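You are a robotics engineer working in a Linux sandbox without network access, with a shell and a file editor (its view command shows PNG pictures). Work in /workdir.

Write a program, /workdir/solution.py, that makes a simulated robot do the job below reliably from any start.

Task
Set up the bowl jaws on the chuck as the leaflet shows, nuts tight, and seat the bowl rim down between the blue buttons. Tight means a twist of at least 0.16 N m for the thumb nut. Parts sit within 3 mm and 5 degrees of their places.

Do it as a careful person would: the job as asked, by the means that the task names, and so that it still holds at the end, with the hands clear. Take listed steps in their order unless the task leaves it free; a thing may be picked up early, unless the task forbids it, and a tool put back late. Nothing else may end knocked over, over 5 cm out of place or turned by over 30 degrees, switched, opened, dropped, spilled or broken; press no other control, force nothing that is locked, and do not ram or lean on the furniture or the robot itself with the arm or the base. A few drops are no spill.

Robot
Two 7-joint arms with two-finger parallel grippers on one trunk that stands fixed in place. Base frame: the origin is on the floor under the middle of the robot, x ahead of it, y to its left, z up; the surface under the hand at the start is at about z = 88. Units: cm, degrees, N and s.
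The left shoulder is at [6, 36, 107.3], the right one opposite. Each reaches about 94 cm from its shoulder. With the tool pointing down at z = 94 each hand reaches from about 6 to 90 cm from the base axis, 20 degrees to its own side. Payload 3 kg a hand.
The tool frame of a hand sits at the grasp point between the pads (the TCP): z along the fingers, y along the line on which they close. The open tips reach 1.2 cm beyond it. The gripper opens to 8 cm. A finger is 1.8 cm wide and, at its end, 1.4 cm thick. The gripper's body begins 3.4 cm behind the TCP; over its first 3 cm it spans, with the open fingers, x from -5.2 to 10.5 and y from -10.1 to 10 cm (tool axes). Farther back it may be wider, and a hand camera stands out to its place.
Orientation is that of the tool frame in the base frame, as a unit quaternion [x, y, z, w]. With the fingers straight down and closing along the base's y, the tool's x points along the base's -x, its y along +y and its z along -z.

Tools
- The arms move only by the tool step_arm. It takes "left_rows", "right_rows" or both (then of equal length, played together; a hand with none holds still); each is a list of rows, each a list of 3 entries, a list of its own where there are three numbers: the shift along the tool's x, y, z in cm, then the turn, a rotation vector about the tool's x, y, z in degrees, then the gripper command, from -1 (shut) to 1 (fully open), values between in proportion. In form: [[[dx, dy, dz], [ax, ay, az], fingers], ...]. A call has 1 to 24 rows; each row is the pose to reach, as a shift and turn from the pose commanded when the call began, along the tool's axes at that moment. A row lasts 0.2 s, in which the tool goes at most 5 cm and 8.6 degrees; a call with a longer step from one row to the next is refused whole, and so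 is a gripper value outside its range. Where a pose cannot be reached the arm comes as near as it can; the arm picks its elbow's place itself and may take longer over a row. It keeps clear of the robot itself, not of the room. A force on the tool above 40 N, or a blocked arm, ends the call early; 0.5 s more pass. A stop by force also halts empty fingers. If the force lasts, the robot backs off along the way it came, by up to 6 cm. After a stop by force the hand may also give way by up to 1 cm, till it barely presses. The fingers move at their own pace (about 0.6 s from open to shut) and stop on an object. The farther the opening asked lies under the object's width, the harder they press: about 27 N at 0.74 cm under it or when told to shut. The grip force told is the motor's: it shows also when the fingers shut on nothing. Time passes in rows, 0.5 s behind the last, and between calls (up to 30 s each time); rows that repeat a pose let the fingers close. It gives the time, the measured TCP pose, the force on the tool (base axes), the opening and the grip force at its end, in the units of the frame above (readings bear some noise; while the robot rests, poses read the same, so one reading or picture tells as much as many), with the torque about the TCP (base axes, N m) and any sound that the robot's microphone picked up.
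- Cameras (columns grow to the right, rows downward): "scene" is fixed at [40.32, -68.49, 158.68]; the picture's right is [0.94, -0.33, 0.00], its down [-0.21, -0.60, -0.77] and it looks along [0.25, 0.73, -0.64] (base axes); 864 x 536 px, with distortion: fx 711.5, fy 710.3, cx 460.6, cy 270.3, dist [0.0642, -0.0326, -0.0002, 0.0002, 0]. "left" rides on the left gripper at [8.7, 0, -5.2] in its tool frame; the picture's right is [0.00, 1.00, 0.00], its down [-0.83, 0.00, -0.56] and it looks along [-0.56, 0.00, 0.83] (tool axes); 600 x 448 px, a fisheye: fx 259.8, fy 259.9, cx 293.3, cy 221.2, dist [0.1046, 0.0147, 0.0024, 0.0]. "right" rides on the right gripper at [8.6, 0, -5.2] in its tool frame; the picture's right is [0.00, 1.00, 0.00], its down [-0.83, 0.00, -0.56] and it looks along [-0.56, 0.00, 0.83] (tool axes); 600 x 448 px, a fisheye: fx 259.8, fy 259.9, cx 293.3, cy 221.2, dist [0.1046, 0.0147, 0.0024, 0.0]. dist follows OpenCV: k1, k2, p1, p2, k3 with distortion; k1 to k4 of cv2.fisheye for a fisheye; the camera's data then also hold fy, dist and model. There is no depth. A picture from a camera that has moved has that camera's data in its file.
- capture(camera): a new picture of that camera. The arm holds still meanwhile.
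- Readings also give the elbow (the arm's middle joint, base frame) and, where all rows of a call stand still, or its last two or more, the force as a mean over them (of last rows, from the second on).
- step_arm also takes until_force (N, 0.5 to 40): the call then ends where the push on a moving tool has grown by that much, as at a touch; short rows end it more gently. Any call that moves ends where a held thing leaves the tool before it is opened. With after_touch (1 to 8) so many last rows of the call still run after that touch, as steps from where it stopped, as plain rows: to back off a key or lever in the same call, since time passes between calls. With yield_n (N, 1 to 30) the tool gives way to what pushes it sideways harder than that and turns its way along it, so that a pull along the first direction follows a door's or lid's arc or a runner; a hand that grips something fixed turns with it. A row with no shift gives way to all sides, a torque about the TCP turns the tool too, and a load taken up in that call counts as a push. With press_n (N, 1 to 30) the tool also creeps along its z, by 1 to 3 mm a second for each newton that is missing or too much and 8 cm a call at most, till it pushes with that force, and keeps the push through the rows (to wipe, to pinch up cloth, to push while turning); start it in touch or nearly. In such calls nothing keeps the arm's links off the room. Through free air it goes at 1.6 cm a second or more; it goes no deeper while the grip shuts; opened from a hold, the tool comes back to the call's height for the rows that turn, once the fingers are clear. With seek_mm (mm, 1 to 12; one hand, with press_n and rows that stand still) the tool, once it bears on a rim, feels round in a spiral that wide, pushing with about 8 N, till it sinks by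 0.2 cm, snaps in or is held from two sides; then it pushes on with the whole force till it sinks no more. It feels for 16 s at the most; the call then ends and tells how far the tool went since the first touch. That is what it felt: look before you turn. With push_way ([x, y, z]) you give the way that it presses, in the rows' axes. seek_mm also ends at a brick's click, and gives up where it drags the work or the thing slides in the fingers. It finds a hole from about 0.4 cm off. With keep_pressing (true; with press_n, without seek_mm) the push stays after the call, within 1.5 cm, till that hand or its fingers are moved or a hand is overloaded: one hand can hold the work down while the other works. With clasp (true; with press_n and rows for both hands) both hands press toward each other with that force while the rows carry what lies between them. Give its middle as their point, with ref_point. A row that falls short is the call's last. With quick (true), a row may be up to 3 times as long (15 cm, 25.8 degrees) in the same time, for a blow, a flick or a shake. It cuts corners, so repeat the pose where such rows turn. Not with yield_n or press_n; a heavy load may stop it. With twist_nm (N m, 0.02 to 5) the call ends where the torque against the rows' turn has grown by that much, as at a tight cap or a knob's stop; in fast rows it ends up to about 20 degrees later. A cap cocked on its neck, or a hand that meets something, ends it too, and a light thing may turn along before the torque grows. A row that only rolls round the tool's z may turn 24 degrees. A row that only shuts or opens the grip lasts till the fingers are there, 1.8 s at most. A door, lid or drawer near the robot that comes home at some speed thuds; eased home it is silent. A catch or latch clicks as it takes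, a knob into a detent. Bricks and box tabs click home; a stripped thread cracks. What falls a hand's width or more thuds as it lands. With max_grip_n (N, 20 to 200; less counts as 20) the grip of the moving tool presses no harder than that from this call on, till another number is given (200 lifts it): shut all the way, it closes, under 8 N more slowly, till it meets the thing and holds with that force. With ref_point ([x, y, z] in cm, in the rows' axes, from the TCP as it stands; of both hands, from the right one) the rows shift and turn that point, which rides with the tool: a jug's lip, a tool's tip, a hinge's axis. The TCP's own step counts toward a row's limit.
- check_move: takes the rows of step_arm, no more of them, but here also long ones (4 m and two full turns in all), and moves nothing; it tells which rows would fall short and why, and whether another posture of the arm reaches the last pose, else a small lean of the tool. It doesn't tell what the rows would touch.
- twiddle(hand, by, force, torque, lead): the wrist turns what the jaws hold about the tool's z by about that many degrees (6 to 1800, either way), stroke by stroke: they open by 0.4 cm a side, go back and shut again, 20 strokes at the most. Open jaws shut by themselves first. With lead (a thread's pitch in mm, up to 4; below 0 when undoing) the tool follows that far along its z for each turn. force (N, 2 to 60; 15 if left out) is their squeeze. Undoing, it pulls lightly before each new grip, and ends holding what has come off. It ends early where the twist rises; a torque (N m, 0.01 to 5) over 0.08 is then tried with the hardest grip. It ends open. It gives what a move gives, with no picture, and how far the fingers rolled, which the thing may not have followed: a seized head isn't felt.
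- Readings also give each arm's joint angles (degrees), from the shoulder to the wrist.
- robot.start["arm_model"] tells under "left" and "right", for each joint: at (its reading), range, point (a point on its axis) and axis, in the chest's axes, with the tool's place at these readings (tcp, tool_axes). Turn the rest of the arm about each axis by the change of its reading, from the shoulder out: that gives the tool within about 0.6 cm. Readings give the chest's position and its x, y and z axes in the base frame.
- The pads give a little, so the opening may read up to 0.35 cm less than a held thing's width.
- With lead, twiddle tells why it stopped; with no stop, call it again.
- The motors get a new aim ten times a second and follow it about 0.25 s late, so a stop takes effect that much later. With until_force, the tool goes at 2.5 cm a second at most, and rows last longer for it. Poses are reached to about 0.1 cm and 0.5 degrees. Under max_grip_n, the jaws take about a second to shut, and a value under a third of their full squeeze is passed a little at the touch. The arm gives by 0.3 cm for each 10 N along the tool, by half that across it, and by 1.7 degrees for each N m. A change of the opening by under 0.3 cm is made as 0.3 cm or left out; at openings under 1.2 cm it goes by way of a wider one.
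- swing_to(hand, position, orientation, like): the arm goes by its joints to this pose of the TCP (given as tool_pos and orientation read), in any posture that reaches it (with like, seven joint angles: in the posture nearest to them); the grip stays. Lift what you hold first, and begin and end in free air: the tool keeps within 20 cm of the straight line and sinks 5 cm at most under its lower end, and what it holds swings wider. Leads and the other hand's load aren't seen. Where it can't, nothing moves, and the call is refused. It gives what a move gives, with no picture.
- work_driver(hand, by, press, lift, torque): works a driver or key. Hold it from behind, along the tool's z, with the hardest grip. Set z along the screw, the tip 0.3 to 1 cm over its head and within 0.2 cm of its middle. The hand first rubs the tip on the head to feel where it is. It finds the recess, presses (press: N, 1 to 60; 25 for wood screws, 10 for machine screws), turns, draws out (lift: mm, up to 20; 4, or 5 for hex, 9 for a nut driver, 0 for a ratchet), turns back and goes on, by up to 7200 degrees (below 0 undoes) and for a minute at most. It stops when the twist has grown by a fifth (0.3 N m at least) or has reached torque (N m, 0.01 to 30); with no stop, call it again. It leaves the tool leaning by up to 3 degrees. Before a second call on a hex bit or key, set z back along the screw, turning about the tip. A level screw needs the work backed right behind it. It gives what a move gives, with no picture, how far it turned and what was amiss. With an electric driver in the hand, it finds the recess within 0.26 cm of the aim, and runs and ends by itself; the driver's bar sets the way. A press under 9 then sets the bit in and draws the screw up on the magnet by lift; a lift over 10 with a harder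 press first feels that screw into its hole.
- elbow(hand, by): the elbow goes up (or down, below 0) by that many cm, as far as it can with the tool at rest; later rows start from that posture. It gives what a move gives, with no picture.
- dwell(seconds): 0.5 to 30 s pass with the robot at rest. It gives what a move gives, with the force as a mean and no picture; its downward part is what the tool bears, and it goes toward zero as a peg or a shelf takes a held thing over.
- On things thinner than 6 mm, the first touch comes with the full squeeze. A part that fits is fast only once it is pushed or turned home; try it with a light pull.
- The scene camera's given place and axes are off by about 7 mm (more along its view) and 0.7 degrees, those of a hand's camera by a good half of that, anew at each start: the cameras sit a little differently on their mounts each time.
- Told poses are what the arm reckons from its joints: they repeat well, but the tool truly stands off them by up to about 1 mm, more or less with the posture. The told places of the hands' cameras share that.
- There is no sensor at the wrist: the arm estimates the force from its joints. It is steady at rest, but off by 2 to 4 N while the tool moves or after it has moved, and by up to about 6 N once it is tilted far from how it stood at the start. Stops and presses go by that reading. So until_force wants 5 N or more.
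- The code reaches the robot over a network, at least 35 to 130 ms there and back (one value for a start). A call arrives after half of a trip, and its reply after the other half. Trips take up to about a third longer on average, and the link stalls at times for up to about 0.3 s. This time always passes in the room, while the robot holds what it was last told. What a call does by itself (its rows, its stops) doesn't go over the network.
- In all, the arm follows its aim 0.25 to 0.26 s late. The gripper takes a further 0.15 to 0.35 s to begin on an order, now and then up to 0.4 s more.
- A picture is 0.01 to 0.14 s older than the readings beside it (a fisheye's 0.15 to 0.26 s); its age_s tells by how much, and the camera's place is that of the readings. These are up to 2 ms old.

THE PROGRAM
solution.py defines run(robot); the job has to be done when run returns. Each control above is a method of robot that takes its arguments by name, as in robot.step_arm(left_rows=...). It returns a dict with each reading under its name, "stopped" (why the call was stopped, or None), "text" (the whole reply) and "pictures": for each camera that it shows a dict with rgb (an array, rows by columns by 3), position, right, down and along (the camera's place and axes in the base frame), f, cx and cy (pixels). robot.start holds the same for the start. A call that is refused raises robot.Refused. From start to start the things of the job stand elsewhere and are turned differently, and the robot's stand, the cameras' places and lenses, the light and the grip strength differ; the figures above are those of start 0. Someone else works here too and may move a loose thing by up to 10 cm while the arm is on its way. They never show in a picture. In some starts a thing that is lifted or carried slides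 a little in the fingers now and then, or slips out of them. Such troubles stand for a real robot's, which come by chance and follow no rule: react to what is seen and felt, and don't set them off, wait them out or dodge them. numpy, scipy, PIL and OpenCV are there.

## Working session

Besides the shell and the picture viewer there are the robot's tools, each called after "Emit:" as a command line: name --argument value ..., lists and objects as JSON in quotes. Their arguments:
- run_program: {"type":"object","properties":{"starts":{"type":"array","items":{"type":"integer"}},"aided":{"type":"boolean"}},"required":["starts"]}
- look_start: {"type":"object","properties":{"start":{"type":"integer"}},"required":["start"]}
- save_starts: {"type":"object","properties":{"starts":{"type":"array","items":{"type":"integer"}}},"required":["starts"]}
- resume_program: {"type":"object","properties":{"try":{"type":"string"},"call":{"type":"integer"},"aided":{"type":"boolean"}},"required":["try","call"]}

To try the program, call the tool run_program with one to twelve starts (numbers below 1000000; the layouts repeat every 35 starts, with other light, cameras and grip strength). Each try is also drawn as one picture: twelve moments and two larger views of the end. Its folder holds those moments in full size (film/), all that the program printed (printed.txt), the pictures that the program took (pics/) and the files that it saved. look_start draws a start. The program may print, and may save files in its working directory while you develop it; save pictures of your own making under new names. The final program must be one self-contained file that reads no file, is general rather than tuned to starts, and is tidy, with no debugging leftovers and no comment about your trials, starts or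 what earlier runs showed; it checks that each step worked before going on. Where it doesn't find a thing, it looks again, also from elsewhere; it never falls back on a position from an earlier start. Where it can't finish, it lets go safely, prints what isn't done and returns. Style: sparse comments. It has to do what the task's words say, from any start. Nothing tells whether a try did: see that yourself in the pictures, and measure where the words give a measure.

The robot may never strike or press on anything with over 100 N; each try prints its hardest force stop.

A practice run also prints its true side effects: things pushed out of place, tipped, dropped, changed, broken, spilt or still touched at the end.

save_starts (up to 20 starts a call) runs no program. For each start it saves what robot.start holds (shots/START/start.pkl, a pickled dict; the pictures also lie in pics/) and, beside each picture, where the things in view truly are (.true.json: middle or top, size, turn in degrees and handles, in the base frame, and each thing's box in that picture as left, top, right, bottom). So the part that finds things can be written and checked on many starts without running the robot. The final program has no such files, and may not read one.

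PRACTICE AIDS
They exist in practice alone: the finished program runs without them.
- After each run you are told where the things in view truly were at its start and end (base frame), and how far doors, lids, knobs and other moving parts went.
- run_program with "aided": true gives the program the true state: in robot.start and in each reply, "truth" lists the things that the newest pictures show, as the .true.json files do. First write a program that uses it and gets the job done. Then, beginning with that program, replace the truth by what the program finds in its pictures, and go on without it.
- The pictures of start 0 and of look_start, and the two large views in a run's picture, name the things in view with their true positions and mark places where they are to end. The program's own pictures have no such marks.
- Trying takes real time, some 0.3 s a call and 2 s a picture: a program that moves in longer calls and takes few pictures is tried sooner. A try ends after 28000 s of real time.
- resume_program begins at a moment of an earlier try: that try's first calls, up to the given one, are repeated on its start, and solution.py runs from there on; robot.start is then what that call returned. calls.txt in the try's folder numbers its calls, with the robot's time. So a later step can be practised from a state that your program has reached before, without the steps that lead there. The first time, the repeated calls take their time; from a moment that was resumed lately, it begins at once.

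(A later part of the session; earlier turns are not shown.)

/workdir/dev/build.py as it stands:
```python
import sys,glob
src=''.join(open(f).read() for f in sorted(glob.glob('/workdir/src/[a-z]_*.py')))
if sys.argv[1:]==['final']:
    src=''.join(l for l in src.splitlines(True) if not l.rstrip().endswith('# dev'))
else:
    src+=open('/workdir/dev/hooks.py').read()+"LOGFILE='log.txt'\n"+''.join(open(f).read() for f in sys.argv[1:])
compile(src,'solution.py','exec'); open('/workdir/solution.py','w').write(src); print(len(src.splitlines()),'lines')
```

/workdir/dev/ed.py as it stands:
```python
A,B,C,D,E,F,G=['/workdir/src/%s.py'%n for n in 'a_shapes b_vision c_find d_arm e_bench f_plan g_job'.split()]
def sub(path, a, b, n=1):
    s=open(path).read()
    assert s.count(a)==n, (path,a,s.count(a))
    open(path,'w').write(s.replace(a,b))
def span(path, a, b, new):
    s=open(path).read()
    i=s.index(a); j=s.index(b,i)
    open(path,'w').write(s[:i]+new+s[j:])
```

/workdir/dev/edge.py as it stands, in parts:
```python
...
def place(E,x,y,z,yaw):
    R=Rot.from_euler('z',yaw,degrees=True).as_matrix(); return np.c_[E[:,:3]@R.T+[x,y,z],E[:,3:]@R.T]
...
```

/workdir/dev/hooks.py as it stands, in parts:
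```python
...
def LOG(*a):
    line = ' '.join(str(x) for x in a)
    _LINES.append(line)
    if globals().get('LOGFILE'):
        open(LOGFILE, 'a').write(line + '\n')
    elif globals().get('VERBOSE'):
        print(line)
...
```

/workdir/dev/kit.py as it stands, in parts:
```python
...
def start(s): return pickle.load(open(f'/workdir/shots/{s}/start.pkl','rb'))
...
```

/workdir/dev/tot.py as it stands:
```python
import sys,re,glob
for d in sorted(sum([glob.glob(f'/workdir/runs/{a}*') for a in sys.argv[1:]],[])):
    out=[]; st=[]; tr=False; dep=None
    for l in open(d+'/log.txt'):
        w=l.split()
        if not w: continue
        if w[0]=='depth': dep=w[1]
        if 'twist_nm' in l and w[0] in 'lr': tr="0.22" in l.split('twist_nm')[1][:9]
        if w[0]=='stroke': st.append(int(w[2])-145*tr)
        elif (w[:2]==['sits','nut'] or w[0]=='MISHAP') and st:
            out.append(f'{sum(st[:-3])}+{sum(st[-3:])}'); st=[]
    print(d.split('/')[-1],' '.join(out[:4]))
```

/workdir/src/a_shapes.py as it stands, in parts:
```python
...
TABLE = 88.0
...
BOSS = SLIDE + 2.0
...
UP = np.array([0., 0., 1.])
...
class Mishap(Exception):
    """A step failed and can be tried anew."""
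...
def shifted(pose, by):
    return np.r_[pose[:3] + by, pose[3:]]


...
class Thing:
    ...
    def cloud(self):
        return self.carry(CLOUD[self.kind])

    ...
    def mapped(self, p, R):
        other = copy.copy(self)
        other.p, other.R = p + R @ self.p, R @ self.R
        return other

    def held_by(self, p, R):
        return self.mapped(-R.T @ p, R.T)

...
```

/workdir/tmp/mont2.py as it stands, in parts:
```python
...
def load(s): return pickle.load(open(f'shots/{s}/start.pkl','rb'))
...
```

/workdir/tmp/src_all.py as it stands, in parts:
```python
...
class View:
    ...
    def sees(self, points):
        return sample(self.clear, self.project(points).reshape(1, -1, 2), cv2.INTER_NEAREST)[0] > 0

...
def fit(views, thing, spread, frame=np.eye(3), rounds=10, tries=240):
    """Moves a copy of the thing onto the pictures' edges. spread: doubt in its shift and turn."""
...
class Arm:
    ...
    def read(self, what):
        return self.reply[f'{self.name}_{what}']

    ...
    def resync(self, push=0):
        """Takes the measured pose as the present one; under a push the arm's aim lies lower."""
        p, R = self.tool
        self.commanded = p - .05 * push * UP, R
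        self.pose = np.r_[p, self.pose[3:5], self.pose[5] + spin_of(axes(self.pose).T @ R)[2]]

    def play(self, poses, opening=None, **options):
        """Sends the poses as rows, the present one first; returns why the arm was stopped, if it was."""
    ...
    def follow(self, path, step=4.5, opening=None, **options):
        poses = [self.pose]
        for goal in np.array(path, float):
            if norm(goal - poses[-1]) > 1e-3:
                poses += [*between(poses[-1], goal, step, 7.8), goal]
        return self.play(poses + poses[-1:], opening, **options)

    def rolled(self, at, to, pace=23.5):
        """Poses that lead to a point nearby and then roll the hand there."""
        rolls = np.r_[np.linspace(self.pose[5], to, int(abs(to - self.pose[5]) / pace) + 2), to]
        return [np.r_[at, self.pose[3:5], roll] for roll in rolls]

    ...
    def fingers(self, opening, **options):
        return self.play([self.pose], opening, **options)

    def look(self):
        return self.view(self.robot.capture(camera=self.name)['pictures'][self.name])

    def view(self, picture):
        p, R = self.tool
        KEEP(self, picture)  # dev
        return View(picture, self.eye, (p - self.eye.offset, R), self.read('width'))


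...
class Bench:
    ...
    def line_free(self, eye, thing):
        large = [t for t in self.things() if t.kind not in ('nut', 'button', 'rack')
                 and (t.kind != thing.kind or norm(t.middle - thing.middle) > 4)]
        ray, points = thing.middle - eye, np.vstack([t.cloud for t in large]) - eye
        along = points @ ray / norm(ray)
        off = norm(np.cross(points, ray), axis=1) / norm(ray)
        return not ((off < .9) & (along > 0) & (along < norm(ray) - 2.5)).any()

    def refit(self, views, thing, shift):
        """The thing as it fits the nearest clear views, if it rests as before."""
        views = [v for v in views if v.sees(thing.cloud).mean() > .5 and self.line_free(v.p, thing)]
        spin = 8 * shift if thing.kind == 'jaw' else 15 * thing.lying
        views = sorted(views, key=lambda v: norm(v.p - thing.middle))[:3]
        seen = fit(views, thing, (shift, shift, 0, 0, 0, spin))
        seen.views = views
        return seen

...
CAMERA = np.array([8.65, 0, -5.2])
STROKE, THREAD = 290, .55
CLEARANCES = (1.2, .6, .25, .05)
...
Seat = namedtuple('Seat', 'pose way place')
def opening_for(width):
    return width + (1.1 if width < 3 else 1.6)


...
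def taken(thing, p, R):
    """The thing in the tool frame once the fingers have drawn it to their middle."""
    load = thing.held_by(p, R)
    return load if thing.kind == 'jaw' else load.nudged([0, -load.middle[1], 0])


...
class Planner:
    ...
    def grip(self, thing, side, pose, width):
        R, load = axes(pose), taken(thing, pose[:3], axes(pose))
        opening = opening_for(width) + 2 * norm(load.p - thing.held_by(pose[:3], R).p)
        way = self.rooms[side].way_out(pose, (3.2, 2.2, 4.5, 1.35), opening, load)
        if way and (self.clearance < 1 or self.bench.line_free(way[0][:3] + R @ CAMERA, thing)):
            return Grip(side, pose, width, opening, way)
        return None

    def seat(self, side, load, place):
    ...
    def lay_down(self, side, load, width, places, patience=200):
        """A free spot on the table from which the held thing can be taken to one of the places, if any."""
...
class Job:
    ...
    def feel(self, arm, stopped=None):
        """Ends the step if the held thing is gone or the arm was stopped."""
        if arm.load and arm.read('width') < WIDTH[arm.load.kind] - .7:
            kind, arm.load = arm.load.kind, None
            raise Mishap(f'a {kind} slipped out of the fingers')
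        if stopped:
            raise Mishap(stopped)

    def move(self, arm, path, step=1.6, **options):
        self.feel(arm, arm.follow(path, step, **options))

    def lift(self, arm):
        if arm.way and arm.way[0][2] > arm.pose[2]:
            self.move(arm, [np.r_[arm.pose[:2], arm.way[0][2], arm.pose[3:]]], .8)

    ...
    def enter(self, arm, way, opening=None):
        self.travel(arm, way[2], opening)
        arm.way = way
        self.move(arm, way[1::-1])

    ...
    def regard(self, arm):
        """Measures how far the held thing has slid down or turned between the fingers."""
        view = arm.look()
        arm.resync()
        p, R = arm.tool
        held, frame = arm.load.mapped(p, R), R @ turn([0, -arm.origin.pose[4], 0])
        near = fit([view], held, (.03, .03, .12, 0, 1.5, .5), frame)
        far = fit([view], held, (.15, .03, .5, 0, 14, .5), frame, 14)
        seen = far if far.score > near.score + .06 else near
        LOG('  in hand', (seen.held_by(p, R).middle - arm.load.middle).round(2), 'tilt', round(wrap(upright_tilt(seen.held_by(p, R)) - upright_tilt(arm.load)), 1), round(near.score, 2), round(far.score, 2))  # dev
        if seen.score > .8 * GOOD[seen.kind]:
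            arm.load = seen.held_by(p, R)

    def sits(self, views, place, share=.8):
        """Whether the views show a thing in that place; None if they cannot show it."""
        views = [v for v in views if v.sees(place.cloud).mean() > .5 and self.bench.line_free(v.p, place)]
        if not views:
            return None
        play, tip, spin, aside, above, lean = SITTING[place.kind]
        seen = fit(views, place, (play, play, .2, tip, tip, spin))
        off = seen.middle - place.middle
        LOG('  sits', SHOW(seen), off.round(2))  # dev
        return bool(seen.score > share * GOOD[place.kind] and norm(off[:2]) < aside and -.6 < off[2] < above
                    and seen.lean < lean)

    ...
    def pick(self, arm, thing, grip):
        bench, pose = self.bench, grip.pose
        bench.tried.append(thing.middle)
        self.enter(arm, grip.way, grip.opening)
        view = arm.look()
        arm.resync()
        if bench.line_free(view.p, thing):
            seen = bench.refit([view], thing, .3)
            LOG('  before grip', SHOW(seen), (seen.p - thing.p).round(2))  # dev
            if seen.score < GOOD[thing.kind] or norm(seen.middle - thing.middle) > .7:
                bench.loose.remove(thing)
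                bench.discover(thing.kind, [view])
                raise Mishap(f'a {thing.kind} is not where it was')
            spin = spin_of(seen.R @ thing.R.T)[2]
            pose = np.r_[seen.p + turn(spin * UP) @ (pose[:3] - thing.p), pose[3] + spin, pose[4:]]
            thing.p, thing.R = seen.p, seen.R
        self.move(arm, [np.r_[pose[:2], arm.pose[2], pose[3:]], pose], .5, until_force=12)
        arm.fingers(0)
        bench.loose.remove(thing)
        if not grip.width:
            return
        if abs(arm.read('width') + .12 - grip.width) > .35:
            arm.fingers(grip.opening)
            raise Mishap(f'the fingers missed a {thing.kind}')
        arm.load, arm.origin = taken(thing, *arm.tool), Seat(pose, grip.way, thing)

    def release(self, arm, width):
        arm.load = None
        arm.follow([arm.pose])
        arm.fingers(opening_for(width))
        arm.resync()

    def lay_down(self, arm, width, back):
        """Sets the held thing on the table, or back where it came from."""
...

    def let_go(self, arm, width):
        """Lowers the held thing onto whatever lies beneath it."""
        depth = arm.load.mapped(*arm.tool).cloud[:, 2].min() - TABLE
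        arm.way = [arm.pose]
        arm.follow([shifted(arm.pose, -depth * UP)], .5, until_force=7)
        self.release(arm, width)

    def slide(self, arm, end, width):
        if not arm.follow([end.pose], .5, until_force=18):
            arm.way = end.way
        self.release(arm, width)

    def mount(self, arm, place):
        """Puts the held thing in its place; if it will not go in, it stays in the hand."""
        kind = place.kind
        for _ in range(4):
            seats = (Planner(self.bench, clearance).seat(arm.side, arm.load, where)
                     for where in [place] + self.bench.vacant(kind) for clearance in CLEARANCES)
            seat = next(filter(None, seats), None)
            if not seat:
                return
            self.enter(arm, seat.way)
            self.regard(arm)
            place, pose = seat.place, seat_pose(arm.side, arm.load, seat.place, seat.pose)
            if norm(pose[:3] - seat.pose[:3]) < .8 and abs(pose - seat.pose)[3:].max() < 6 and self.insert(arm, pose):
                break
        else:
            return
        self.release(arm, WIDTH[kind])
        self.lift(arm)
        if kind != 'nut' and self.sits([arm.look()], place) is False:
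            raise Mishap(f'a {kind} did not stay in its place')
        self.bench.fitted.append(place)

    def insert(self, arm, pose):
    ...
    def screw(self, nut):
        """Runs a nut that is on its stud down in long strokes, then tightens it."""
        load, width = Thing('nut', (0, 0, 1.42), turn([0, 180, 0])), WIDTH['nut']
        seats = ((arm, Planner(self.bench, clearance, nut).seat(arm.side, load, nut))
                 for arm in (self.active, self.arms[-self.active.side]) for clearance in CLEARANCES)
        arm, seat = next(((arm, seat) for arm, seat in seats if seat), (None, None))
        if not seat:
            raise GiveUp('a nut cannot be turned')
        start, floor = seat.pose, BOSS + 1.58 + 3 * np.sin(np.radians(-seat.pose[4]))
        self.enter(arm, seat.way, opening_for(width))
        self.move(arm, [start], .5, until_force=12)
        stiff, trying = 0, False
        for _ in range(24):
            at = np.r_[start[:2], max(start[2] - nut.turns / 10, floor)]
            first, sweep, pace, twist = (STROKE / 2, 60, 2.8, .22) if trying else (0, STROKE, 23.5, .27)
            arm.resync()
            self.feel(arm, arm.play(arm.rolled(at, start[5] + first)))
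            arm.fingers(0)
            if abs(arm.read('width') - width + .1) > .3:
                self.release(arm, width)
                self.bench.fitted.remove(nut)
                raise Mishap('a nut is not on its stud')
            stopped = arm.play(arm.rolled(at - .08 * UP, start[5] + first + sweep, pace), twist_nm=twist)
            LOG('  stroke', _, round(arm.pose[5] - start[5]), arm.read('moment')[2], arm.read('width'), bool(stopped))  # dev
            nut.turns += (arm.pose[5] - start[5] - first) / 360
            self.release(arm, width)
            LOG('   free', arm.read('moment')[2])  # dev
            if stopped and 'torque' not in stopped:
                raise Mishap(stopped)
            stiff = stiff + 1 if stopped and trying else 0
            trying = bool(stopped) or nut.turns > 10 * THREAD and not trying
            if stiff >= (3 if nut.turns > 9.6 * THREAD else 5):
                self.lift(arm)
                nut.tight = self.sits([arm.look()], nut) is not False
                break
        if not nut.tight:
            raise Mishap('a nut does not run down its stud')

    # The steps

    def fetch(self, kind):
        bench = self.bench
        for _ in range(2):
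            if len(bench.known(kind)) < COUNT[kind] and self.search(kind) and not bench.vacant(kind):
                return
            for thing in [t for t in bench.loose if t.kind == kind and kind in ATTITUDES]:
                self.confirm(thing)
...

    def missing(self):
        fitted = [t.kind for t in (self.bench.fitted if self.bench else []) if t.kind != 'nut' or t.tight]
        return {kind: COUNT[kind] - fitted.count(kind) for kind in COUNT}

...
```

```bash
cd /workdir && cat > tmp/e1.py <<'EOF'
import sys; sys.path.insert(0,'dev')
from ed import *
span(G,"        start, floor = seat.pose, BOSS","    # The steps",'''        start, floor = seat.pose, BOSS + 1.58 + 3 * np.sin(np.radians(-seat.pose[4]))
        self.enter(arm, seat.way, opening_for(width))
        self.move(arm, [start], .5, until_force=12)
        stiff = 0
        for stroke in range(20):
            at, seated = np.r_[start[:2], max(start[2] - nut.turns / PITCHES, floor)], nut.turns > PITCHES * THREAD + .7
            first, sweep, pace, twist = (STROKE / 2, 60, 2.8, .22) if seated else (0, STROKE, 23.5, .45)
            arm.resync()
            self.feel(arm, arm.play(arm.rolled(at, start[5] + first)))
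            arm.fingers(0)
            if abs(arm.read('width') - width + .1) > .3:
                self.release(arm, width)
                self.bench.fitted.remove(nut)
                raise Mishap('a nut is not on its stud')
            stopped = arm.play(arm.rolled(at - .08 * UP, start[5] + first + sweep, pace), twist_nm=twist)
            LOG('  stroke', stroke, round(arm.pose[5] - start[5]), arm.read('moment')[2], arm.read('width'), bool(stopped))  # dev
            nut.turns += (arm.pose[5] - start[5] - first) / 360
            if stroke == 0 and not arm.follow([shifted(arm.pose, .7 * UP)], .1, until_force=7):
                self.bench.fitted.remove(nut)
                arm.load, arm.origin = load, Seat(start, seat.way, None)
                self.put_down(arm, width)
                raise Mishap('a nut came off at a light pull')
            self.release(arm, width)
            LOG('   free', arm.read('moment')[2])  # dev
            if stopped and 'torque' not in stopped:
                raise Mishap(stopped)
            stiff = stiff + 1 if stopped else 0
            if stiff == 3:
                self.lift(arm)
                nut.tight = self.sits([arm.look()], nut) is not False
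                break
        if not nut.tight:
            raise Mishap('a nut does not run down its stud')

''')
sub(G,"PITCHES, floor)], nut.turns > PITCHES * THREAD + .7","PITCHES, floor)], nut.turns > PITCHES * THREAD + .7")
sub(G,"            at, seated = np.r_[start[:2], max(start[2] - nut.turns / PITCHES, floor)], nut.turns > PITCHES * THREAD + .7\n",
"            at, seated = np.r_[start[:2], max(start[2] - nut.turns * PITCH, floor)], nut.turns > THREAD / PITCH + .7\n")
sub(F,"STROKE, THREAD = 290, .55","STROKE, THREAD, PITCH = 290, .55, .1")
span(G,"    def let_go(","    def slide(",'''    def put_down(self, arm, width, back=False):
        """Frees the hand; as a last resort the thing is lowered onto whatever lies beneath it."""
        for _ in range(4):
            if arm.load:
                with contextlib.suppress(Mishap):
                    self.lay_down(arm, width, back)
        if arm.load:
            depth, arm.way = arm.load.mapped(*arm.tool).cloud[:, 2].min() - TABLE, [arm.pose]
            arm.follow([shifted(arm.pose, -depth * UP)], .5, until_force=7)
            self.release(arm, width)

''')
span(G,"            for _ in range(4):\n                if arm.load:\n                    with contextlib.suppress(Mishap):\n                        self.lay_down(arm, grip.width","    def missing(","            self.put_down(arm, grip.width, back=kind == 'button' and place is not None)\n\n")
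sub(G,"""        near = fit([view], held, (.03, .03, .12, 0, 1.5, .5), frame)
        far = fit([view], held, (.15, .03, .5, 0, 14, .5), frame, 14)
""","""        near = fit([view], held, (.03, .03, .12, 0, 1.5, .5), frame)
        far = fit([view], held, (.15 if held.kind == 'bowl' else .04, .03, .5, 0, 14, .5), frame, 14)
""")
sub(G,"            arm.load = seen.held_by(p, R)\n","            arm.load = taken(seen, p, R)\n")
sub(G,"""        if bench.line_free(view.p, thing):
            seen = bench.refit([view], thing, .3)
""","""        if bench.shows(view, thing, .25):
            seen = bench.refit([view], thing, .3, .25)
""")
sub(G,"views = [v for v in views if v.sees(place.cloud).mean() > .5 and self.bench.line_free(v.p, place)]","views = [v for v in views if self.bench.shows(v, place)]")
sub(E,"""    def refit(self, views, thing, shift):""","""    def shows(self, view, thing, share=.5):
        return view.sees(thing.cloud).mean() > share and self.line_free(view.p, thing)

    def refit(self, views, thing, shift, share=.5):""")
sub(E,"views = [v for v in views if v.sees(thing.cloud).mean() > .5 and self.line_free(v.p, thing)]","views = [v for v in views if self.shows(v, thing, share)]")
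EOF
python tmp/e1.py && python dev/build.py && sed -n '/^class Thing/,$p' src/a_shapes.py
```

```text
1478 lines
class Thing:
    def __init__(self, kind, p, R=np.eye(3)):
        self.kind, self.p, self.R = kind, np.array(p, float), R
        self.score, self.views, self.turns, self.tight = 0., [], 0., False

    @property
    def middle(self):
        return self.carry(np.array(MIDDLE.get(self.kind, (0, 0, 0))))

    @property
    def yaw(self):
        return bearing(self.R[:, 0])

    @property
    def lean(self):
        return np.degrees(np.arccos(np.clip(self.R[2, 2], -1, 1)))

    @property
    def lying(self):
        return 45 < self.lean < 135

    @property
    def cloud(self):
        return self.carry(CLOUD[self.kind])

    def carry(self, points):
        return points @ self.R.T + self.p

    def mapped(self, p, R):
        other = copy.copy(self)
        other.p, other.R = p + R @ self.p, R @ self.R
        return other

    def held_by(self, p, R):
        return self.mapped(-R.T @ p, R.T)

    def nudged(self, shift, spin=(0, 0, 0)):
        R = turn(spin)
        return self.mapped(self.middle + shift - R @ self.middle, R)


def hand_boxes(width):
    """The hand as boxes in the tool frame, mirrored in y: fingers, body, side block, camera and wrist."""
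    y = width / 2
    return np.array([
        [(-.9, y, -1), (.9, y + 1.4, 1.2)], [(-1.05, y + .2, -3.6), (1.05, y + 2.6, -.9)],
        [(-2.05, -1, -5.2), (2.05, 10.3, -3.6)], [(-2.55, -1, -7.5), (2.55, 10.3, -5.2)],
        [(-3.15, -1, -15), (3.15, 10.3, -7.5)], [(-5.2, -1, -8.7), (-2.5, 1.6, -4.7)],
        [(8.6, -1, -5.8), (9.75, 1.3, -5.2)], [(7.8, -1, -6.4), (10.2, 1.3, -5.8)],
        [(7.1, -1, -8.9), (10.75, 1.3, -6.4)], [(5, -1, -9.4), (8, .5, -7.6)], [(2.5, -1, -10.3), (5.2, .5, -8.5)],
        [(-4.6, -1, -30), (4.6, 4.6, -10.7)]])
```

Emit:
run_program --starts '[73,74,92,94,95,96,98,99,100,102,103,104]'

```text
start 73: the program ran to its end; ended at 1450 s after 674 calls; force stops 1, the hardest at 40 N; side effects: none; picture: runs/027_start73/film.png
truly, at the start (base frame, cm): flat jaw middle [61.3, 46.4, 89.0], turned -80.0 degrees; flat jaw middle [58.1, 27.3, 89.0], turned -2.0 degrees; flat jaw middle [81.6, 45.3, 89.0], turned -95.0 degrees; flat jaw middle [88.9, 32.2, 89.0], turned -87.0 degrees; jaw button middle [56.4, 0.3, 90.0], turned 176.0 degrees; jaw button middle [56.0, -4.5, 90.0], turned 176.0 degrees; jaw button middle [55.7, -9.2, 90.0], turned 176.0 degrees; jaw button middle [55.4, -14.0, 90.0], turned 176.0 degrees; jaw button middle [61.1, 0.0, 90.0], turned 176.0 degrees; jaw button middle [60.8, -4.8, 90.0], turned 176.0 degrees; jaw button middle [60.5, -9.6, 90.0], turned 176.0 degrees; jaw button middle [60.1, -14.4, 90.0], turned 176.0 degrees; upturned cherry bowl middle [75.9, -8.8, 91.6], turned -174.0 degrees; thumb nut middle [63.3, -27.1, 88.6], turned -172.0 degrees; thumb nut middle [64.6, -22.2, 88.6], turned 163.0 degrees; thumb nut middle [74.2, -24.5, 88.6], turned 154.0 degrees
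truly, at the end (base frame, cm): flat jaw middle [70.6, 16.3, 97.9], turned 90.0 degrees; flat jaw middle [76.9, 10.0, 97.9], turned 0.0 degrees; flat jaw middle [70.7, 3.6, 97.9], turned -89.0 degrees; flat jaw middle [64.3, 9.9, 97.9], turned -180.0 degrees; jaw button middle [62.7, 6.7, 98.2], turned 104.0 degrees; jaw button middle [62.7, 13.3, 98.2], turned 130.0 degrees; jaw button middle [67.3, 17.9, 98.2], turned -155.0 degrees; jaw button middle [73.9, 18.0, 98.2], turned -129.0 degrees; jaw button middle [67.4, 2.0, 98.2], turned -143.0 degrees; jaw button middle [74.0, 2.0, 98.2], turned 170.0 degrees; jaw button middle [78.5, 6.8, 98.2], turned -170.0 degrees; jaw button middle [78.6, 13.3, 98.2], turned -140.0 degrees; upturned cherry bowl middle [70.6, 9.9, 101.3], turned -179.0 degrees
Jaws, nuts, buttons and bowl are in place.

start 74: the program ran to its end; ended at 1351 s after 640 calls; force stops 0; side effects: none; picture: runs/027_start74/film.png
truly, at the start (base frame, cm): flat jaw middle [61.8, 42.7, 89.0], turned -91.0 degrees; flat jaw middle [61.2, 27.0, 89.0], turned -91.0 degrees; flat jaw middle [87.7, 41.1, 89.0], turned -100.0 degrees; flat jaw middle [79.3, 26.8, 89.0], turned -84.0 degrees; jaw button middle [57.0, -15.6, 90.0], turned -180.0 degrees; jaw button middle [57.0, -20.4, 90.0], turned -180.0 degrees; jaw button middle [57.1, -25.2, 90.0], turned -180.0 degrees; jaw button middle [57.1, -30.0, 90.0], turned -180.0 degrees; jaw button middle [61.8, -15.6, 90.0], turned -180.0 degrees; jaw button middle [61.8, -20.4, 90.0], turned -180.0 degrees; jaw button middle [61.9, -25.2, 90.0], turned -180.0 degrees; jaw button middle [61.9, -30.0, 90.0], turned -180.0 degrees; upturned cherry bowl middle [75.7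, -15.0, 91.6], turned 18.0 degrees; thumb nut middle [68.4, -30.1, 88.6], turned 175.0 degrees; thumb nut middle [76.7, -37.7, 88.6], turned 156.0 degrees; thumb nut middle [72.8, -29.7, 88.6], turned -165.0 degrees
truly, at the end (base frame, cm): flat jaw middle [70.6, 11.3, 97.9], turned 89.0 degrees; flat jaw middle [76.9, 5.0, 97.9], turned 1.0 degrees; flat jaw middle [64.3, 5.0, 97.9], turned -180.0 degrees; flat jaw middle [70.7, -1.3, 97.9], turned -89.0 degrees; jaw button middle [62.6, 1.7, 98.2], turned -172.0 degrees; jaw button middle [62.6, 8.3, 98.2], turned -149.0 degrees; jaw button middle [67.3, 13.0, 98.2], turned -144.0 degrees; jaw button middle [67.4, -3.0, 98.2], turned -178.0 degrees; jaw button middle [74.0, -3.0, 98.2], turned 117.0 degrees; jaw button middle [78.6, 1.7, 98.2], turned -159.0 degrees; jaw button middle [78.5, 8.3, 98.2], turned 170.0 degrees; upturned cherry bowl middle [70.5, 5.0, 101.3], turned 25.0 degrees; button board middle [59.6, -22.6, 88.7], turned -89.0 degrees
Jaws, nuts, buttons and bowl are in place.

start 92: the program ran to its end; ended at 1337 s after 640 calls; force stops 2, the hardest at 48 N; side effects: none; picture: runs/027_start92/film.png
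truly, at the start (base frame, cm): flat jaw middle [63.3, 35.8, 89.0], turned -104.0 degrees; flat jaw middle [61.4, 20.7, 89.0], turned -87.0 degrees; flat jaw middle [83.9, 36.3, 89.0], turned -81.0 degrees; flat jaw middle [80.2, 21.6, 89.0], turned -88.0 degrees; jaw button middle [57.7, -8.1, 90.0], turned 175.0 degrees; jaw button middle [57.3, -12.9, 90.0], turned 175.0 degrees; jaw button middle [56.9, -17.7, 90.0], turned 175.0 degrees; jaw button middle [56.6, -22.5, 90.0], turned 175.0 degrees; jaw button middle [62.5, -8.5, 90.0], turned 175.0 degrees; jaw button middle [62.1, -13.3, 90.0], turned 175.0 degrees; jaw button middle [61.7, -18.1, 90.0], turned 175.0 degrees; jaw button middle [61.3, -22.9, 90.0], turned 175.0 degrees; upturned cherry bowl middle [75.4, -20.3, 91.6], turned -170.0 degrees; thumb nut middle [62.3, -36.4, 88.6], turned -170.0 degrees; thumb nut middle [67.6, -33.1, 88.6], turned 171.0 degrees; thumb nut middle [71.5, -41.4, 88.6], turned 95.0 degrees
truly, at the end (base frame, cm): flat jaw middle [70.6, 6.3, 97.9], turned 90.0 degrees; flat jaw middle [76.9, -0.1, 97.9], turned 0.0 degrees; flat jaw middle [64.3, 0.0, 97.9], turned 180.0 degrees; flat jaw middle [70.6, -6.3, 97.9], turned -90.0 degrees; jaw button middle [62.6, -3.2, 98.2], turned -145.0 degrees; jaw button middle [62.6, 3.3, 98.2], turned -145.0 degrees; jaw button middle [67.3, 8.0, 98.2], turned -144.0 degrees; jaw button middle [73.9, 8.0, 98.2], turned -126.0 degrees; jaw button middle [67.2, -7.9, 98.2], turned 179.0 degrees; jaw button middle [73.8, -8.0, 98.2], turned 142.0 degrees; jaw button middle [78.5, -3.4, 98.2], turned -81.0 degrees; jaw button middle [78.6, 3.3, 98.2], turned 156.0 degrees; upturned cherry bowl middle [70.7, 0.0, 101.3], turned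 -156.0 degrees
Jaws, nuts, buttons and bowl are in place.

start 94: the program ran to its end; ended at 1351 s after 670 calls; force stops 0; side effects: none; picture: runs/027_start94/film.png
truly, at the start (base frame, cm): flat jaw middle [63.5, 35.5, 89.0], turned -105.0 degrees; flat jaw middle [63.2, 17.9, 89.0], turned -105.0 degrees; flat jaw middle [91.5, 35.8, 89.0], turned -76.0 degrees; flat jaw middle [82.1, 21.3, 89.0], turned -88.0 degrees; jaw button middle [59.1, -12.9, 90.0], turned 177.0 degrees; jaw button middle [58.8, -17.6, 90.0], turned 177.0 degrees; jaw button middle [58.6, -22.4, 90.0], turned 177.0 degrees; jaw button middle [58.3, -27.2, 90.0], turned 177.0 degrees; jaw button middle [63.9, -13.1, 90.0], turned 177.0 degrees; jaw button middle [63.6, -17.9, 90.0], turned 177.0 degrees; jaw button middle [63.3, -22.7, 90.0], turned 177.0 degrees; jaw button middle [63.1, -27.5, 90.0], turned 177.0 degrees; upturned cherry bowl middle [76.2, -17.9, 91.6], turned -176.0 degrees; thumb nut middle [67.6, -35.4, 88.6], turned 171.0 degrees; thumb nut middle [63.0, -39.2, 88.6], turned -159.0 degrees; thumb nut middle [83.4, -32.2, 88.6], turned -156.0 degrees
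truly, at the end (base frame, cm): flat jaw middle [70.6, 6.2, 97.9], turned 90.0 degrees; flat jaw middle [76.9, 0.0, 97.9], turned 1.0 degrees; flat jaw middle [64.3, 0.0, 97.9], turned 180.0 degrees; flat jaw middle [70.6, -6.3, 97.9], turned -90.0 degrees; jaw button middle [73.9, -8.0, 98.2], turned 179.0 degrees; jaw button middle [67.3, -7.9, 98.2], turned -174.0 degrees; jaw button middle [67.3, 7.9, 98.2], turned -153.0 degrees; jaw button middle [74.0, 7.9, 98.2], turned -15.0 degrees; jaw button middle [62.7, -3.2, 98.2], turned -122.0 degrees; jaw button middle [62.7, 3.3, 98.2], turned -143.0 degrees; jaw button middle [78.6, -3.3, 98.2], turned -69.0 degrees; jaw button middle [78.5, 3.3, 98.2], turned -34.0 degrees; upturned cherry bowl middle [70.6, 0.0, 101.3], turned -172.0 degrees; thumb nut middle [70.6, 4.3, 99.5], turned -9.0 degrees; thumb nut middle [74.9, 0.0, 99.5], turned 41.0 degrees; thumb nut middle [66.3, 0.0, 99.5], turned 54.0 degrees
Jaws, nuts, buttons and bowl are in place.

start 95: the program ran to its end; ended at 1365 s after 652 calls; force stops 3, the hardest at 45 N; side effects: none; picture: runs/027_start95/film.png
truly, at the start (base frame, cm): flat jaw middle [63.5, 39.9, 89.0], turned -99.0 degrees; flat jaw middle [64.1, 21.3, 89.0], turned 88.0 degrees; flat jaw middle [85.3, 40.5, 89.0], turned -98.0 degrees; flat jaw middle [87.4, 27.2, 89.0], turned -90.0 degrees; jaw button middle [59.8, -8.3, 90.0], turned 178.0 degrees; jaw button middle [59.6, -13.1, 90.0], turned 178.0 degrees; jaw button middle [59.4, -17.9, 90.0], turned 178.0 degrees; jaw button middle [59.2, -22.7, 90.0], turned 178.0 degrees; jaw button middle [64.6, -8.5, 90.0], turned 178.0 degrees; jaw button middle [64.4, -13.3, 90.0], turned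 178.0 degrees; jaw button middle [64.2, -18.1, 90.0], turned 178.0 degrees; jaw button middle [64.0, -22.9, 90.0], turned 178.0 degrees; upturned cherry bowl middle [77.5, -19.5, 91.6], turned -176.0 degrees; thumb nut middle [60.9, -28.2, 88.6], turned -16.0 degrees; thumb nut middle [70.4, -34.7, 88.6], turned -164.0 degrees; thumb nut middle [77.8, -33.4, 88.6], turned -164.0 degrees
truly, at the end (base frame, cm): flat jaw middle [76.9, 5.0, 97.9], turned 0.0 degrees; flat jaw middle [70.6, 11.3, 97.9], turned 89.0 degrees; flat jaw middle [70.6, -1.3, 97.9], turned -90.0 degrees; flat jaw middle [64.3, 5.0, 97.9], turned -180.0 degrees; jaw button middle [62.7, 1.7, 98.2], turned 176.0 degrees; jaw button middle [62.7, 8.3, 98.2], turned -144.0 degrees; jaw button middle [67.3, 13.0, 98.2], turned -149.0 degrees; jaw button middle [67.3, -3.0, 98.2], turned -150.0 degrees; jaw button middle [73.9, -3.0, 98.2], turned 148.0 degrees; jaw button middle [78.5, 1.7, 98.2], turned -163.0 degrees; jaw button middle [78.5, 8.3, 98.2], turned 177.0 degrees; upturned cherry bowl middle [70.5, 5.0, 101.3], turned -69.0 degrees
Jaws, nuts, buttons and bowl are in place.

start 96: the program ran to its end; ended at 1305 s after 639 calls; force stops 0; side effects: none; picture: runs/027_start96/film.png
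truly, at the start (base frame, cm): flat jaw middle [61.6, 40.7, 89.0], turned -94.0 degrees; flat jaw middle [62.9, 22.7, 89.0], turned -114.0 degrees; flat jaw middle [89.2, 39.5, 89.0], turned -98.0 degrees; flat jaw middle [83.4, 23.9, 89.0], turned -105.0 degrees; jaw button middle [57.1, -13.3, 90.0], turned 174.0 degrees; jaw button middle [56.6, -18.1, 90.0], turned 174.0 degrees; jaw button middle [56.0, -22.9, 90.0], turned 174.0 degrees; jaw button middle [55.5, -27.7, 90.0], turned 174.0 degrees; jaw button middle [61.8, -13.9, 90.0], turned 174.0 degrees; jaw button middle [61.3, -18.6, 90.0], turned 174.0 degrees; jaw button middle [60.8, -23.4, 90.0], turned 174.0 degrees; jaw button middle [60.3, -28.2, 90.0], turned 174.0 degrees; upturned cherry bowl middle [76.0, -16.2, 91.6], turned -172.0 degrees; thumb nut middle [62.3, -35.0, 88.6], turned -165.0 degrees; thumb nut middle [69.5, -35.1, 88.6], turned 175.0 degrees; thumb nut middle [67.2, -29.6, 88.6], turned 143.0 degrees
truly, at the end (base frame, cm): flat jaw middle [76.9, 5.0, 97.9], turned 0.0 degrees; flat jaw middle [70.7, 11.3, 97.9], turned 89.0 degrees; flat jaw middle [64.3, 5.0, 97.9], turned 180.0 degrees; flat jaw middle [70.6, -1.4, 97.9], turned -90.0 degrees; jaw button middle [62.7, 1.7, 98.2], turned -166.0 degrees; jaw button middle [62.6, 8.3, 98.2], turned -158.0 degrees; jaw button middle [67.4, 12.9, 98.2], turned -152.0 degrees; jaw button middle [74.0, 12.9, 98.2], turned -165.0 degrees; jaw button middle [67.3, -3.0, 98.2], turned 177.0 degrees; jaw button middle [73.9, -3.0, 98.2], turned 89.0 degrees; jaw button middle [78.5, 1.7, 98.2], turned -156.0 degrees; jaw button middle [78.5, 8.3, 98.2], turned -168.0 degrees; upturned cherry bowl middle [70.6, 4.9, 101.3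], turned -164.0 degrees
Jaws, nuts, buttons and bowl are in place.

start 98: the program ran to its end; ended at 2673 s after 1162 calls; force stops 0; side effects: bj nut1 on the floor; picture: runs/027_start98/film.png
truly, at the start (base frame, cm): flat jaw middle [64.2, 34.5, 89.0], turned -88.0 degrees; flat jaw middle [63.6, 16.6, 89.0], turned -74.0 degrees; flat jaw middle [89.0, 37.4, 89.0], turned -85.0 degrees; flat jaw middle [83.4, 21.6, 89.0], turned -88.0 degrees; jaw button middle [56.6, -14.3, 90.0], turned 171.0 degrees; jaw button middle [55.9, -19.0, 90.0], turned 171.0 degrees; jaw button middle [55.2, -23.7, 90.0], turned 171.0 degrees; jaw button middle [54.5, -28.5, 90.0], turned 171.0 degrees; jaw button middle [61.4, -15.0, 90.0], turned 171.0 degrees; jaw button middle [60.6, -19.7, 90.0], turned 171.0 degrees; jaw button middle [59.9, -24.5, 90.0], turned 171.0 degrees; jaw button middle [59.2, -29.2, 90.0], turned 171.0 degrees; upturned cherry bowl middle [74.1, -18.4, 91.6], turned -79.0 degrees; thumb nut middle [54.8, -36.1, 88.6], turned -171.0 degrees; thumb nut middle [65.1, -40.1, 88.6], turned 159.0 degrees; thumb nut middle [67.4, -31.6, 88.6], turned 63.0 degrees
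truly, at the end (base frame, cm): flat jaw middle [70.6, -6.3, 97.9], turned -90.0 degrees; flat jaw middle [76.9, 0.0, 97.9], turned 1.0 degrees; flat jaw middle [64.3, 0.0, 97.9], turned 179.0 degrees; flat jaw middle [70.7, 6.3, 97.9], turned 90.0 degrees; jaw button middle [56.6, -14.3, 90.0], turned 171.0 degrees; jaw button middle [55.9, -19.0, 90.0], turned 171.0 degrees; jaw button middle [55.2, -23.7, 90.0], turned 171.0 degrees; jaw button middle [54.5, -28.5, 90.0], turned 171.0 degrees; jaw button middle [61.4, -15.0, 90.0], turned 171.0 degrees; jaw button middle [60.6, -19.7, 90.0], turned 171.0 degrees; jaw button middle [59.9, -24.5, 90.0], turned 171.0 degrees; jaw button middle [59.2, -29.2, 90.0], turned 171.0 degrees; upturned cherry bowl middle [74.1, -18.4, 91.6], turned -79.0 degrees; thumb nut middle [8.0, 83.6, 0.6], turned -165.0 degrees; thumb nut middle [74.9, 0.0, 99.5], turned -25.0 degrees; thumb nut middle [70.6, 4.3, 99.5], turned -121.0 degrees
Stopped: no further nut is in sight and within reach. Not fitted: 1 x nut, 8 x button, 1 x bowl

start 99: the program ran to its end; ended at 1330 s after 641 calls; force stops 2, the hardest at 41 N; side effects: none; picture: runs/027_start99/film.png
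truly, at the start (base frame, cm): flat jaw middle [62.0, 39.9, 89.0], turned -91.0 degrees; flat jaw middle [61.2, 24.5, 89.0], turned -99.0 degrees; flat jaw middle [80.4, 40.4, 89.0], turned -79.0 degrees; flat jaw middle [85.5, 25.2, 89.0], turned -81.0 degrees; jaw button middle [60.4, -5.9, 90.0], turned 173.0 degrees; jaw button middle [59.8, -10.7, 90.0], turned 173.0 degrees; jaw button middle [59.2, -15.4, 90.0], turned 173.0 degrees; jaw button middle [58.6, -20.2, 90.0], turned 173.0 degrees; jaw button middle [65.2, -6.5, 90.0], turned 173.0 degrees; jaw button middle [64.6, -11.3, 90.0], turned 173.0 degrees; jaw button middle [64.0, -16.1, 90.0], turned 173.0 degrees; jaw button middle [63.4, -20.8, 90.0], turned 173.0 degrees; upturned cherry bowl middle [77.1, -16.6, 91.6], turned -178.0 degrees; thumb nut middle [61.7, -30.9, 88.6], turned 43.0 degrees; thumb nut middle [73.7, -29.0, 88.6], turned 158.0 degrees; thumb nut middle [91.8, -30.7, 88.6], turned 74.0 degrees
truly, at the end (base frame, cm): flat jaw middle [70.6, 11.3, 97.9], turned 89.0 degrees; flat jaw middle [76.9, 5.0, 97.9], turned 0.0 degrees; flat jaw middle [70.6, -1.3, 97.9], turned -89.0 degrees; flat jaw middle [64.3, 5.0, 97.9], turned -180.0 degrees; jaw button middle [62.6, 1.7, 98.2], turned -89.0 degrees; jaw button middle [62.6, 8.2, 98.2], turned -154.0 degrees; jaw button middle [67.3, 13.0, 98.2], turned -163.0 degrees; jaw button middle [67.3, -3.0, 98.2], turned -160.0 degrees; jaw button middle [73.9, -2.9, 98.2], turned 173.0 degrees; jaw button middle [78.5, 1.7, 98.2], turned 127.0 degrees; upturned cherry bowl middle [70.6, 5.0, 101.3], turned -171.0 degrees
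Jaws, nuts, buttons and bowl are in place.

start 100: the program ran to its end; ended at 1344 s after 665 calls; force stops 1, the hardest at 41 N; side effects: none; picture: runs/027_start100/film.png
truly, at the start (base frame, cm): flat jaw middle [63.5, 51.6, 89.0], turned -84.0 degrees; flat jaw middle [62.7, 32.7, 89.0], turned -180.0 degrees; flat jaw middle [84.7, 49.6, 89.0], turned -88.0 degrees; flat jaw middle [82.4, 35.7, 89.0], turned -87.0 degrees; jaw button middle [54.6, 2.9, 90.0], turned -169.0 degrees; jaw button middle [55.6, -1.8, 90.0], turned -169.0 degrees; jaw button middle [56.5, -6.5, 90.0], turned -169.0 degrees; jaw button middle [57.5, -11.3, 90.0], turned -169.0 degrees; jaw button middle [59.3, 3.8, 90.0], turned -169.0 degrees; jaw button middle [60.3, -0.9, 90.0], turned -169.0 degrees; jaw button middle [61.2, -5.6, 90.0], turned -169.0 degrees; jaw button middle [62.2, -10.3, 90.0], turned -169.0 degrees; upturned cherry bowl middle [77.5, -2.5, 91.6], turned 171.0 degrees; thumb nut middle [68.1, -21.0, 88.6], turned -154.0 degrees; thumb nut middle [75.6, -17.6, 88.6], turned -144.0 degrees; thumb nut middle [76.6, -24.7, 88.6], turned 48.0 degrees
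truly, at the end (base frame, cm): flat jaw middle [76.9, 15.0, 97.9], turned 0.0 degrees; flat jaw middle [70.6, 21.3, 97.9], turned 89.0 degrees; flat jaw middle [64.3, 15.0, 97.9], turned 180.0 degrees; flat jaw middle [70.6, 8.6, 97.9], turned -89.0 degrees; jaw button middle [62.7, 18.3, 98.2], turned 159.0 degrees; jaw button middle [73.9, 7.0, 98.2], turned -127.0 degrees; jaw button middle [78.5, 11.7, 98.2], turned -143.0 degrees; jaw button middle [78.5, 18.3, 98.2], turned -122.0 degrees; jaw button middle [62.6, 11.7, 98.2], turned -111.0 degrees; jaw button middle [67.3, 7.0, 98.2], turned 91.0 degrees; jaw button middle [67.3, 23.0, 98.2], turned -126.0 degrees; upturned cherry bowl middle [70.7, 15.0, 101.3], turned 159.0 degrees
Jaws, nuts, buttons and bowl are in place.

start 102: the program ran to its end; ended at 1680 s after 777 calls; force stops 2, the hardest at 45 N; side effects: none; picture: runs/027_start102/film.png
truly, at the start (base frame, cm): flat jaw middle [63.0, 45.7, 89.0], turned -92.0 degrees; flat jaw middle [61.4, 33.4, 89.0], turned -89.0 degrees; flat jaw middle [81.4, 44.5, 89.0], turned -80.0 degrees; flat jaw middle [85.5, 30.6, 89.0], turned -85.0 degrees; jaw button middle [55.2, -3.1, 90.0], turned 178.0 degrees; jaw button middle [55.0, -7.9, 90.0], turned 178.0 degrees; jaw button middle [54.8, -12.7, 90.0], turned 178.0 degrees; jaw button middle [54.6, -17.5, 90.0], turned 178.0 degrees; jaw button middle [60.0, -3.3, 90.0], turned 178.0 degrees; jaw button middle [59.8, -8.1, 90.0], turned 178.0 degrees; jaw button middle [59.6, -12.9, 90.0], turned 178.0 degrees; jaw button middle [59.4, -17.7, 90.0], turned 178.0 degrees; upturned cherry bowl middle [73.3, -8.7, 91.6], turned -164.0 degrees; thumb nut middle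 [64.4, -29.4, 88.6], turned 160.0 degrees; thumb nut middle [81.2, -21.6, 88.6], turned 160.0 degrees; thumb nut middle [79.5, -30.8, 88.6], turned -144.0 degrees
truly, at the end (base frame, cm): flat jaw middle [70.6, 16.3, 97.9], turned 89.0 degrees; flat jaw middle [76.9, 9.9, 97.9], turned 0.0 degrees; flat jaw middle [70.5, 3.6, 97.9], turned -90.0 degrees; flat jaw middle [64.3, 10.0, 97.9], turned 180.0 degrees; jaw button middle [62.6, 6.7, 98.2], turned 156.0 degrees; jaw button middle [62.7, 13.3, 98.2], turned -160.0 degrees; jaw button middle [67.3, 18.0, 98.2], turned -155.0 degrees; jaw button middle [67.2, 2.0, 98.2], turned 174.0 degrees; jaw button middle [73.8, 1.9, 98.2], turned -105.0 degrees; jaw button middle [78.5, 6.6, 98.2], turned -169.0 degrees; upturned cherry bowl middle [70.5, 9.9, 101.3], turned -164.0 degrees
Jaws, nuts, buttons and bowl are in place.

start 103: the program ran to its end; ended at 1371 s after 661 calls; force stops 0; side effects: none; picture: runs/027_start103/film.png
truly, at the start (base frame, cm): flat jaw middle [64.2, 39.8, 89.0], turned -90.0 degrees; flat jaw middle [63.8, 25.6, 89.0], turned -80.0 degrees; flat jaw middle [93.0, 39.8, 89.0], turned -80.0 degrees; flat jaw middle [82.1, 26.4, 89.0], turned -90.0 degrees; jaw button middle [56.5, -14.7, 90.0], turned -177.0 degrees; jaw button middle [56.8, -19.5, 90.0], turned -177.0 degrees; jaw button middle [57.1, -24.3, 90.0], turned -177.0 degrees; jaw button middle [57.4, -29.1, 90.0], turned -177.0 degrees; jaw button middle [61.3, -14.4, 90.0], turned -177.0 degrees; jaw button middle [61.6, -19.2, 90.0], turned -177.0 degrees; jaw button middle [61.9, -24.0, 90.0], turned -177.0 degrees; jaw button middle [62.2, -28.8, 90.0], turned -177.0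 degrees; upturned cherry bowl middle [77.1, -11.1, 91.6], turned 92.0 degrees; thumb nut middle [72.2, -23.5, 88.6], turned -125.0 degrees; thumb nut middle [70.9, -30.6, 88.6], turned -5.0 degrees; thumb nut middle [73.3, -36.8, 88.6], turned -170.0 degrees
truly, at the end (base frame, cm): flat jaw middle [70.6, 11.3, 97.9], turned 89.0 degrees; flat jaw middle [76.9, 5.0, 97.9], turned 0.0 degrees; flat jaw middle [64.3, 5.0, 97.9], turned 180.0 degrees; flat jaw middle [70.6, -1.4, 97.9], turned -90.0 degrees; jaw button middle [62.6, 1.7, 98.2], turned -167.0 degrees; jaw button middle [62.6, 8.3, 98.2], turned -147.0 degrees; jaw button middle [67.3, 13.0, 98.2], turned -142.0 degrees; jaw button middle [67.3, -3.0, 98.2], turned -174.0 degrees; jaw button middle [73.8, -3.0, 98.2], turned 78.0 degrees; jaw button middle [78.5, 1.7, 98.2], turned -147.0 degrees; upturned cherry bowl middle [70.7, 4.9, 101.3], turned 89.0 degrees
Jaws, nuts, buttons and bowl are in place.

start 104: the program ran to its end; ended at 1356 s after 654 calls; force stops 0; side effects: none; picture: runs/027_start104/film.png
truly, at the start (base frame, cm): flat jaw middle [62.1, 44.7, 89.0], turned -100.0 degrees; flat jaw middle [63.7, 28.2, 89.0], turned -93.0 degrees; flat jaw middle [89.3, 46.3, 89.0], turned -77.0 degrees; flat jaw middle [90.7, 28.5, 89.0], turned -82.0 degrees; jaw button middle [55.5, -9.7, 90.0], turned 179.0 degrees; jaw button middle [55.4, -14.5, 90.0], turned 179.0 degrees; jaw button middle [55.3, -19.3, 90.0], turned 179.0 degrees; jaw button middle [55.3, -24.1, 90.0], turned 179.0 degrees; jaw button middle [60.3, -9.8, 90.0], turned 179.0 degrees; jaw button middle [60.2, -14.6, 90.0], turned 179.0 degrees; jaw button middle [60.1, -19.4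, 90.0], turned 179.0 degrees; jaw button middle [60.1, -24.2, 90.0], turned 179.0 degrees; upturned cherry bowl middle [76.0, -10.4, 91.6], turned 22.0 degrees; thumb nut middle [76.1, -31.2, 88.6], turned -166.0 degrees; thumb nut middle [69.5, -28.5, 88.6], turned -166.0 degrees; thumb nut middle [70.7, -24.0, 88.6], turned -153.0 degrees
truly, at the end (base frame, cm): flat jaw middle [76.9, 10.0, 97.9], turned -1.0 degrees; flat jaw middle [70.6, 16.3, 97.9], turned 90.0 degrees; flat jaw middle [64.3, 10.0, 97.9], turned -180.0 degrees; flat jaw middle [70.6, 3.6, 97.9], turned -90.0 degrees; jaw button middle [62.6, 6.7, 98.2], turned -133.0 degrees; jaw button middle [62.6, 13.3, 98.2], turned -147.0 degrees; jaw button middle [67.3, 18.0, 98.2], turned -142.0 degrees; jaw button middle [73.9, 18.0, 98.2], turned -126.0 degrees; jaw button middle [67.3, 2.0, 98.2], turned 176.0 degrees; jaw button middle [73.9, 2.0, 98.2], turned -152.0 degrees; jaw button middle [78.5, 6.6, 98.2], turned 124.0 degrees; jaw button middle [78.6, 13.3, 98.2], turned -174.0 degrees; upturned cherry bowl middle [70.6, 10.0, 101.3], turned 17.0 degrees
truly, parts that move: top far drawer unit drawer slides from 0 (shut) to 445 (open) mm: 0 at the start, 0 to 0 on the way, 0 at the end
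Jaws, nuts, buttons and bowl are in place.
```

```bash
cd /workdir && python dev/sum.py 027 | cut -c1-600; python dev/tot.py 027
```

```text
027_start100 [a jaw slipped] F40@347.6 [STr force on the tool passed its limit] n3 n9 nu> n9 [a nut does not run down its stud] n2 nu> n10
027_start102 ja:hand(-0.05,-0.24,-0.1;0.52,0.52) F40@340.8 [STr force on the tool passed its limit] n5 [a nut moved] F40@581.4 [STr force on the tool passed its limit] n7 nu> n18 nu> [the arm fell short] n2 bu:hand(-0.02,0.02,16.3;0.88,0.94) bu:d0.57 [a button did not stay in its place] bu:hand(0.03,0.26,-0.3;0.98,0.98) bu:hand(-0.04,0.05,-5.7;0.78,0.82) bu:d0.65
027_start103 ja> [a jaw moved] [the arm fell short] n5 nu:hand(-0.06,-0.1,-8.7;0.65,0.74) [the arm fell short] n5 n10 n11 bu:hand(-0.01,0.03,18.0;0.7,0.82)
027_start104 ja> ja> n8 n8 nu> n10 nu> n8 bu:hand(-0.05,-0.02,-11.4;0.79,0.85) bu:d0.7 bu:hand(-0.04,-0.01,23.3;0.78,0.92) bu:d0.61
027_start73 ja> n8 n12 nu> n10 nu> F40@1027.7 [STl force on the tool passed its limit] n2 bu:hand(-0.04,0.01,-10.8;0.82,0.91) bu:d0.65
027_start74 n11 n9 n10 nu> n11 bu:d0.7 bu:hand(-0.03,0.1,-5.2;0.89,0.92) bu:hand(-0.05,0.07,-5.1;0.85,0.89) bu:hand(-0.01,0.02,18.7;0.78,0.95) bu:d0.56
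027_start92 F40@368.8 [STr force on the tool passed its limit] n2 [a nut moved] n11 F40@759.2 [STr force on the tool passed its limit] n2 n9 bu:hand(-0.03,0.03,-13.6;0.72,0.81) bu:d0.64
027_start94 ja> [a nut moved] n10 n11 n11 n9 bu:hand(-0.02,0.03,18.4;0.72,0.83) bu:hand(-0.0,-0.03,-18.0;0.87,0.94) bu:hand(-0.02,0.03,17.4;0.74,0.84) bu:hand(0.01,0.02,-19.3;0.87,0.93)
027_start95 ja> ja:d3.4 F40@380.7 [STr force on the tool passed its limit] n5 F40@563.7 [STr force on the tool passed its limit] n5 n9 [the arm fell short] F40@943.0 [STr force on the tool passed its limit] n3 bu:hand(-0.03,0.06,-10.2;0.82,0.89) bu:d0.54
027_start96 ja> n10 n10 n10 n10 bu:hand(-0.04,0.06,-9.4;0.79,0.85) bu:d0.6 bu:hand(-0.02,0.12,20.0;0.71,0.79) bu:d0.64 bu:hand(-0.03,0.07,20.7;0.71,0.88) bu:d0.65
027_start98 [a jaw slipped] ja> [a nut slipped] n9 n10 n10 nu> nu:hand(-0.01,0.57,-0.2;0.86,0.87) [a nut came off at a light pull] [a nut slipped] nu:hand(-0.01,0.57,-0.5;0.85,0.85) [a nut came off at a light pull] nu:hand(-0.05,0.62,-0.8;0.35,0.84) [a nut came off at a light pull] nu:hand(-0.01,0.54,-0.3;0.84,0.85) [a nut came off at a light pull] nu:hand(-0.0,0.58,-0.3;0.85,0.85) [a nut came off at a light pull] nu:hand(-0.01,0.51,-0.6;0.82,0.83) [a nut came off at a light pull] nu:hand(-0.0,0.54,0.0;0.84,0.85) [a nut came off at a light pull] nu:hand(-0.0,0.52,-1.4;0.82,0.82) [a nut came of
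027_start99 F40@343.8 [STr force on the tool passed its limit] n3 [a nut moved] F40@554.2 [STr force on the tool passed its limit] n3 n11 nu> n9 bu:hand(-0.05,0.01,-5.4;0.87,0.89)
027_start100 870+719 290+312 2030+284 2030+367
027_start102 580+732 870+100 1450+736 530+38
027_start103 580+870 870+24 1160+870 410+27
027_start104 1740+425 1740+323 2315+3 1740+357
027_start73 1740+492 2479+46 2320+104 1450+829
027_start74 2468+46 2030+283 2320+4 2451+8
027_start92 1740+546 0+23 2446+1 1740+511
027_start94 2274+29 2356+56 2339+2 2030+128
027_start95 870+722 870+0 580+722 870+112
027_start96 2320+77 2320+24 2320+29 2320+49
027_start98 2030+259 2320+43 2320+31 0+290
027_start99 870+732 290+417 1160+701 290+72
```

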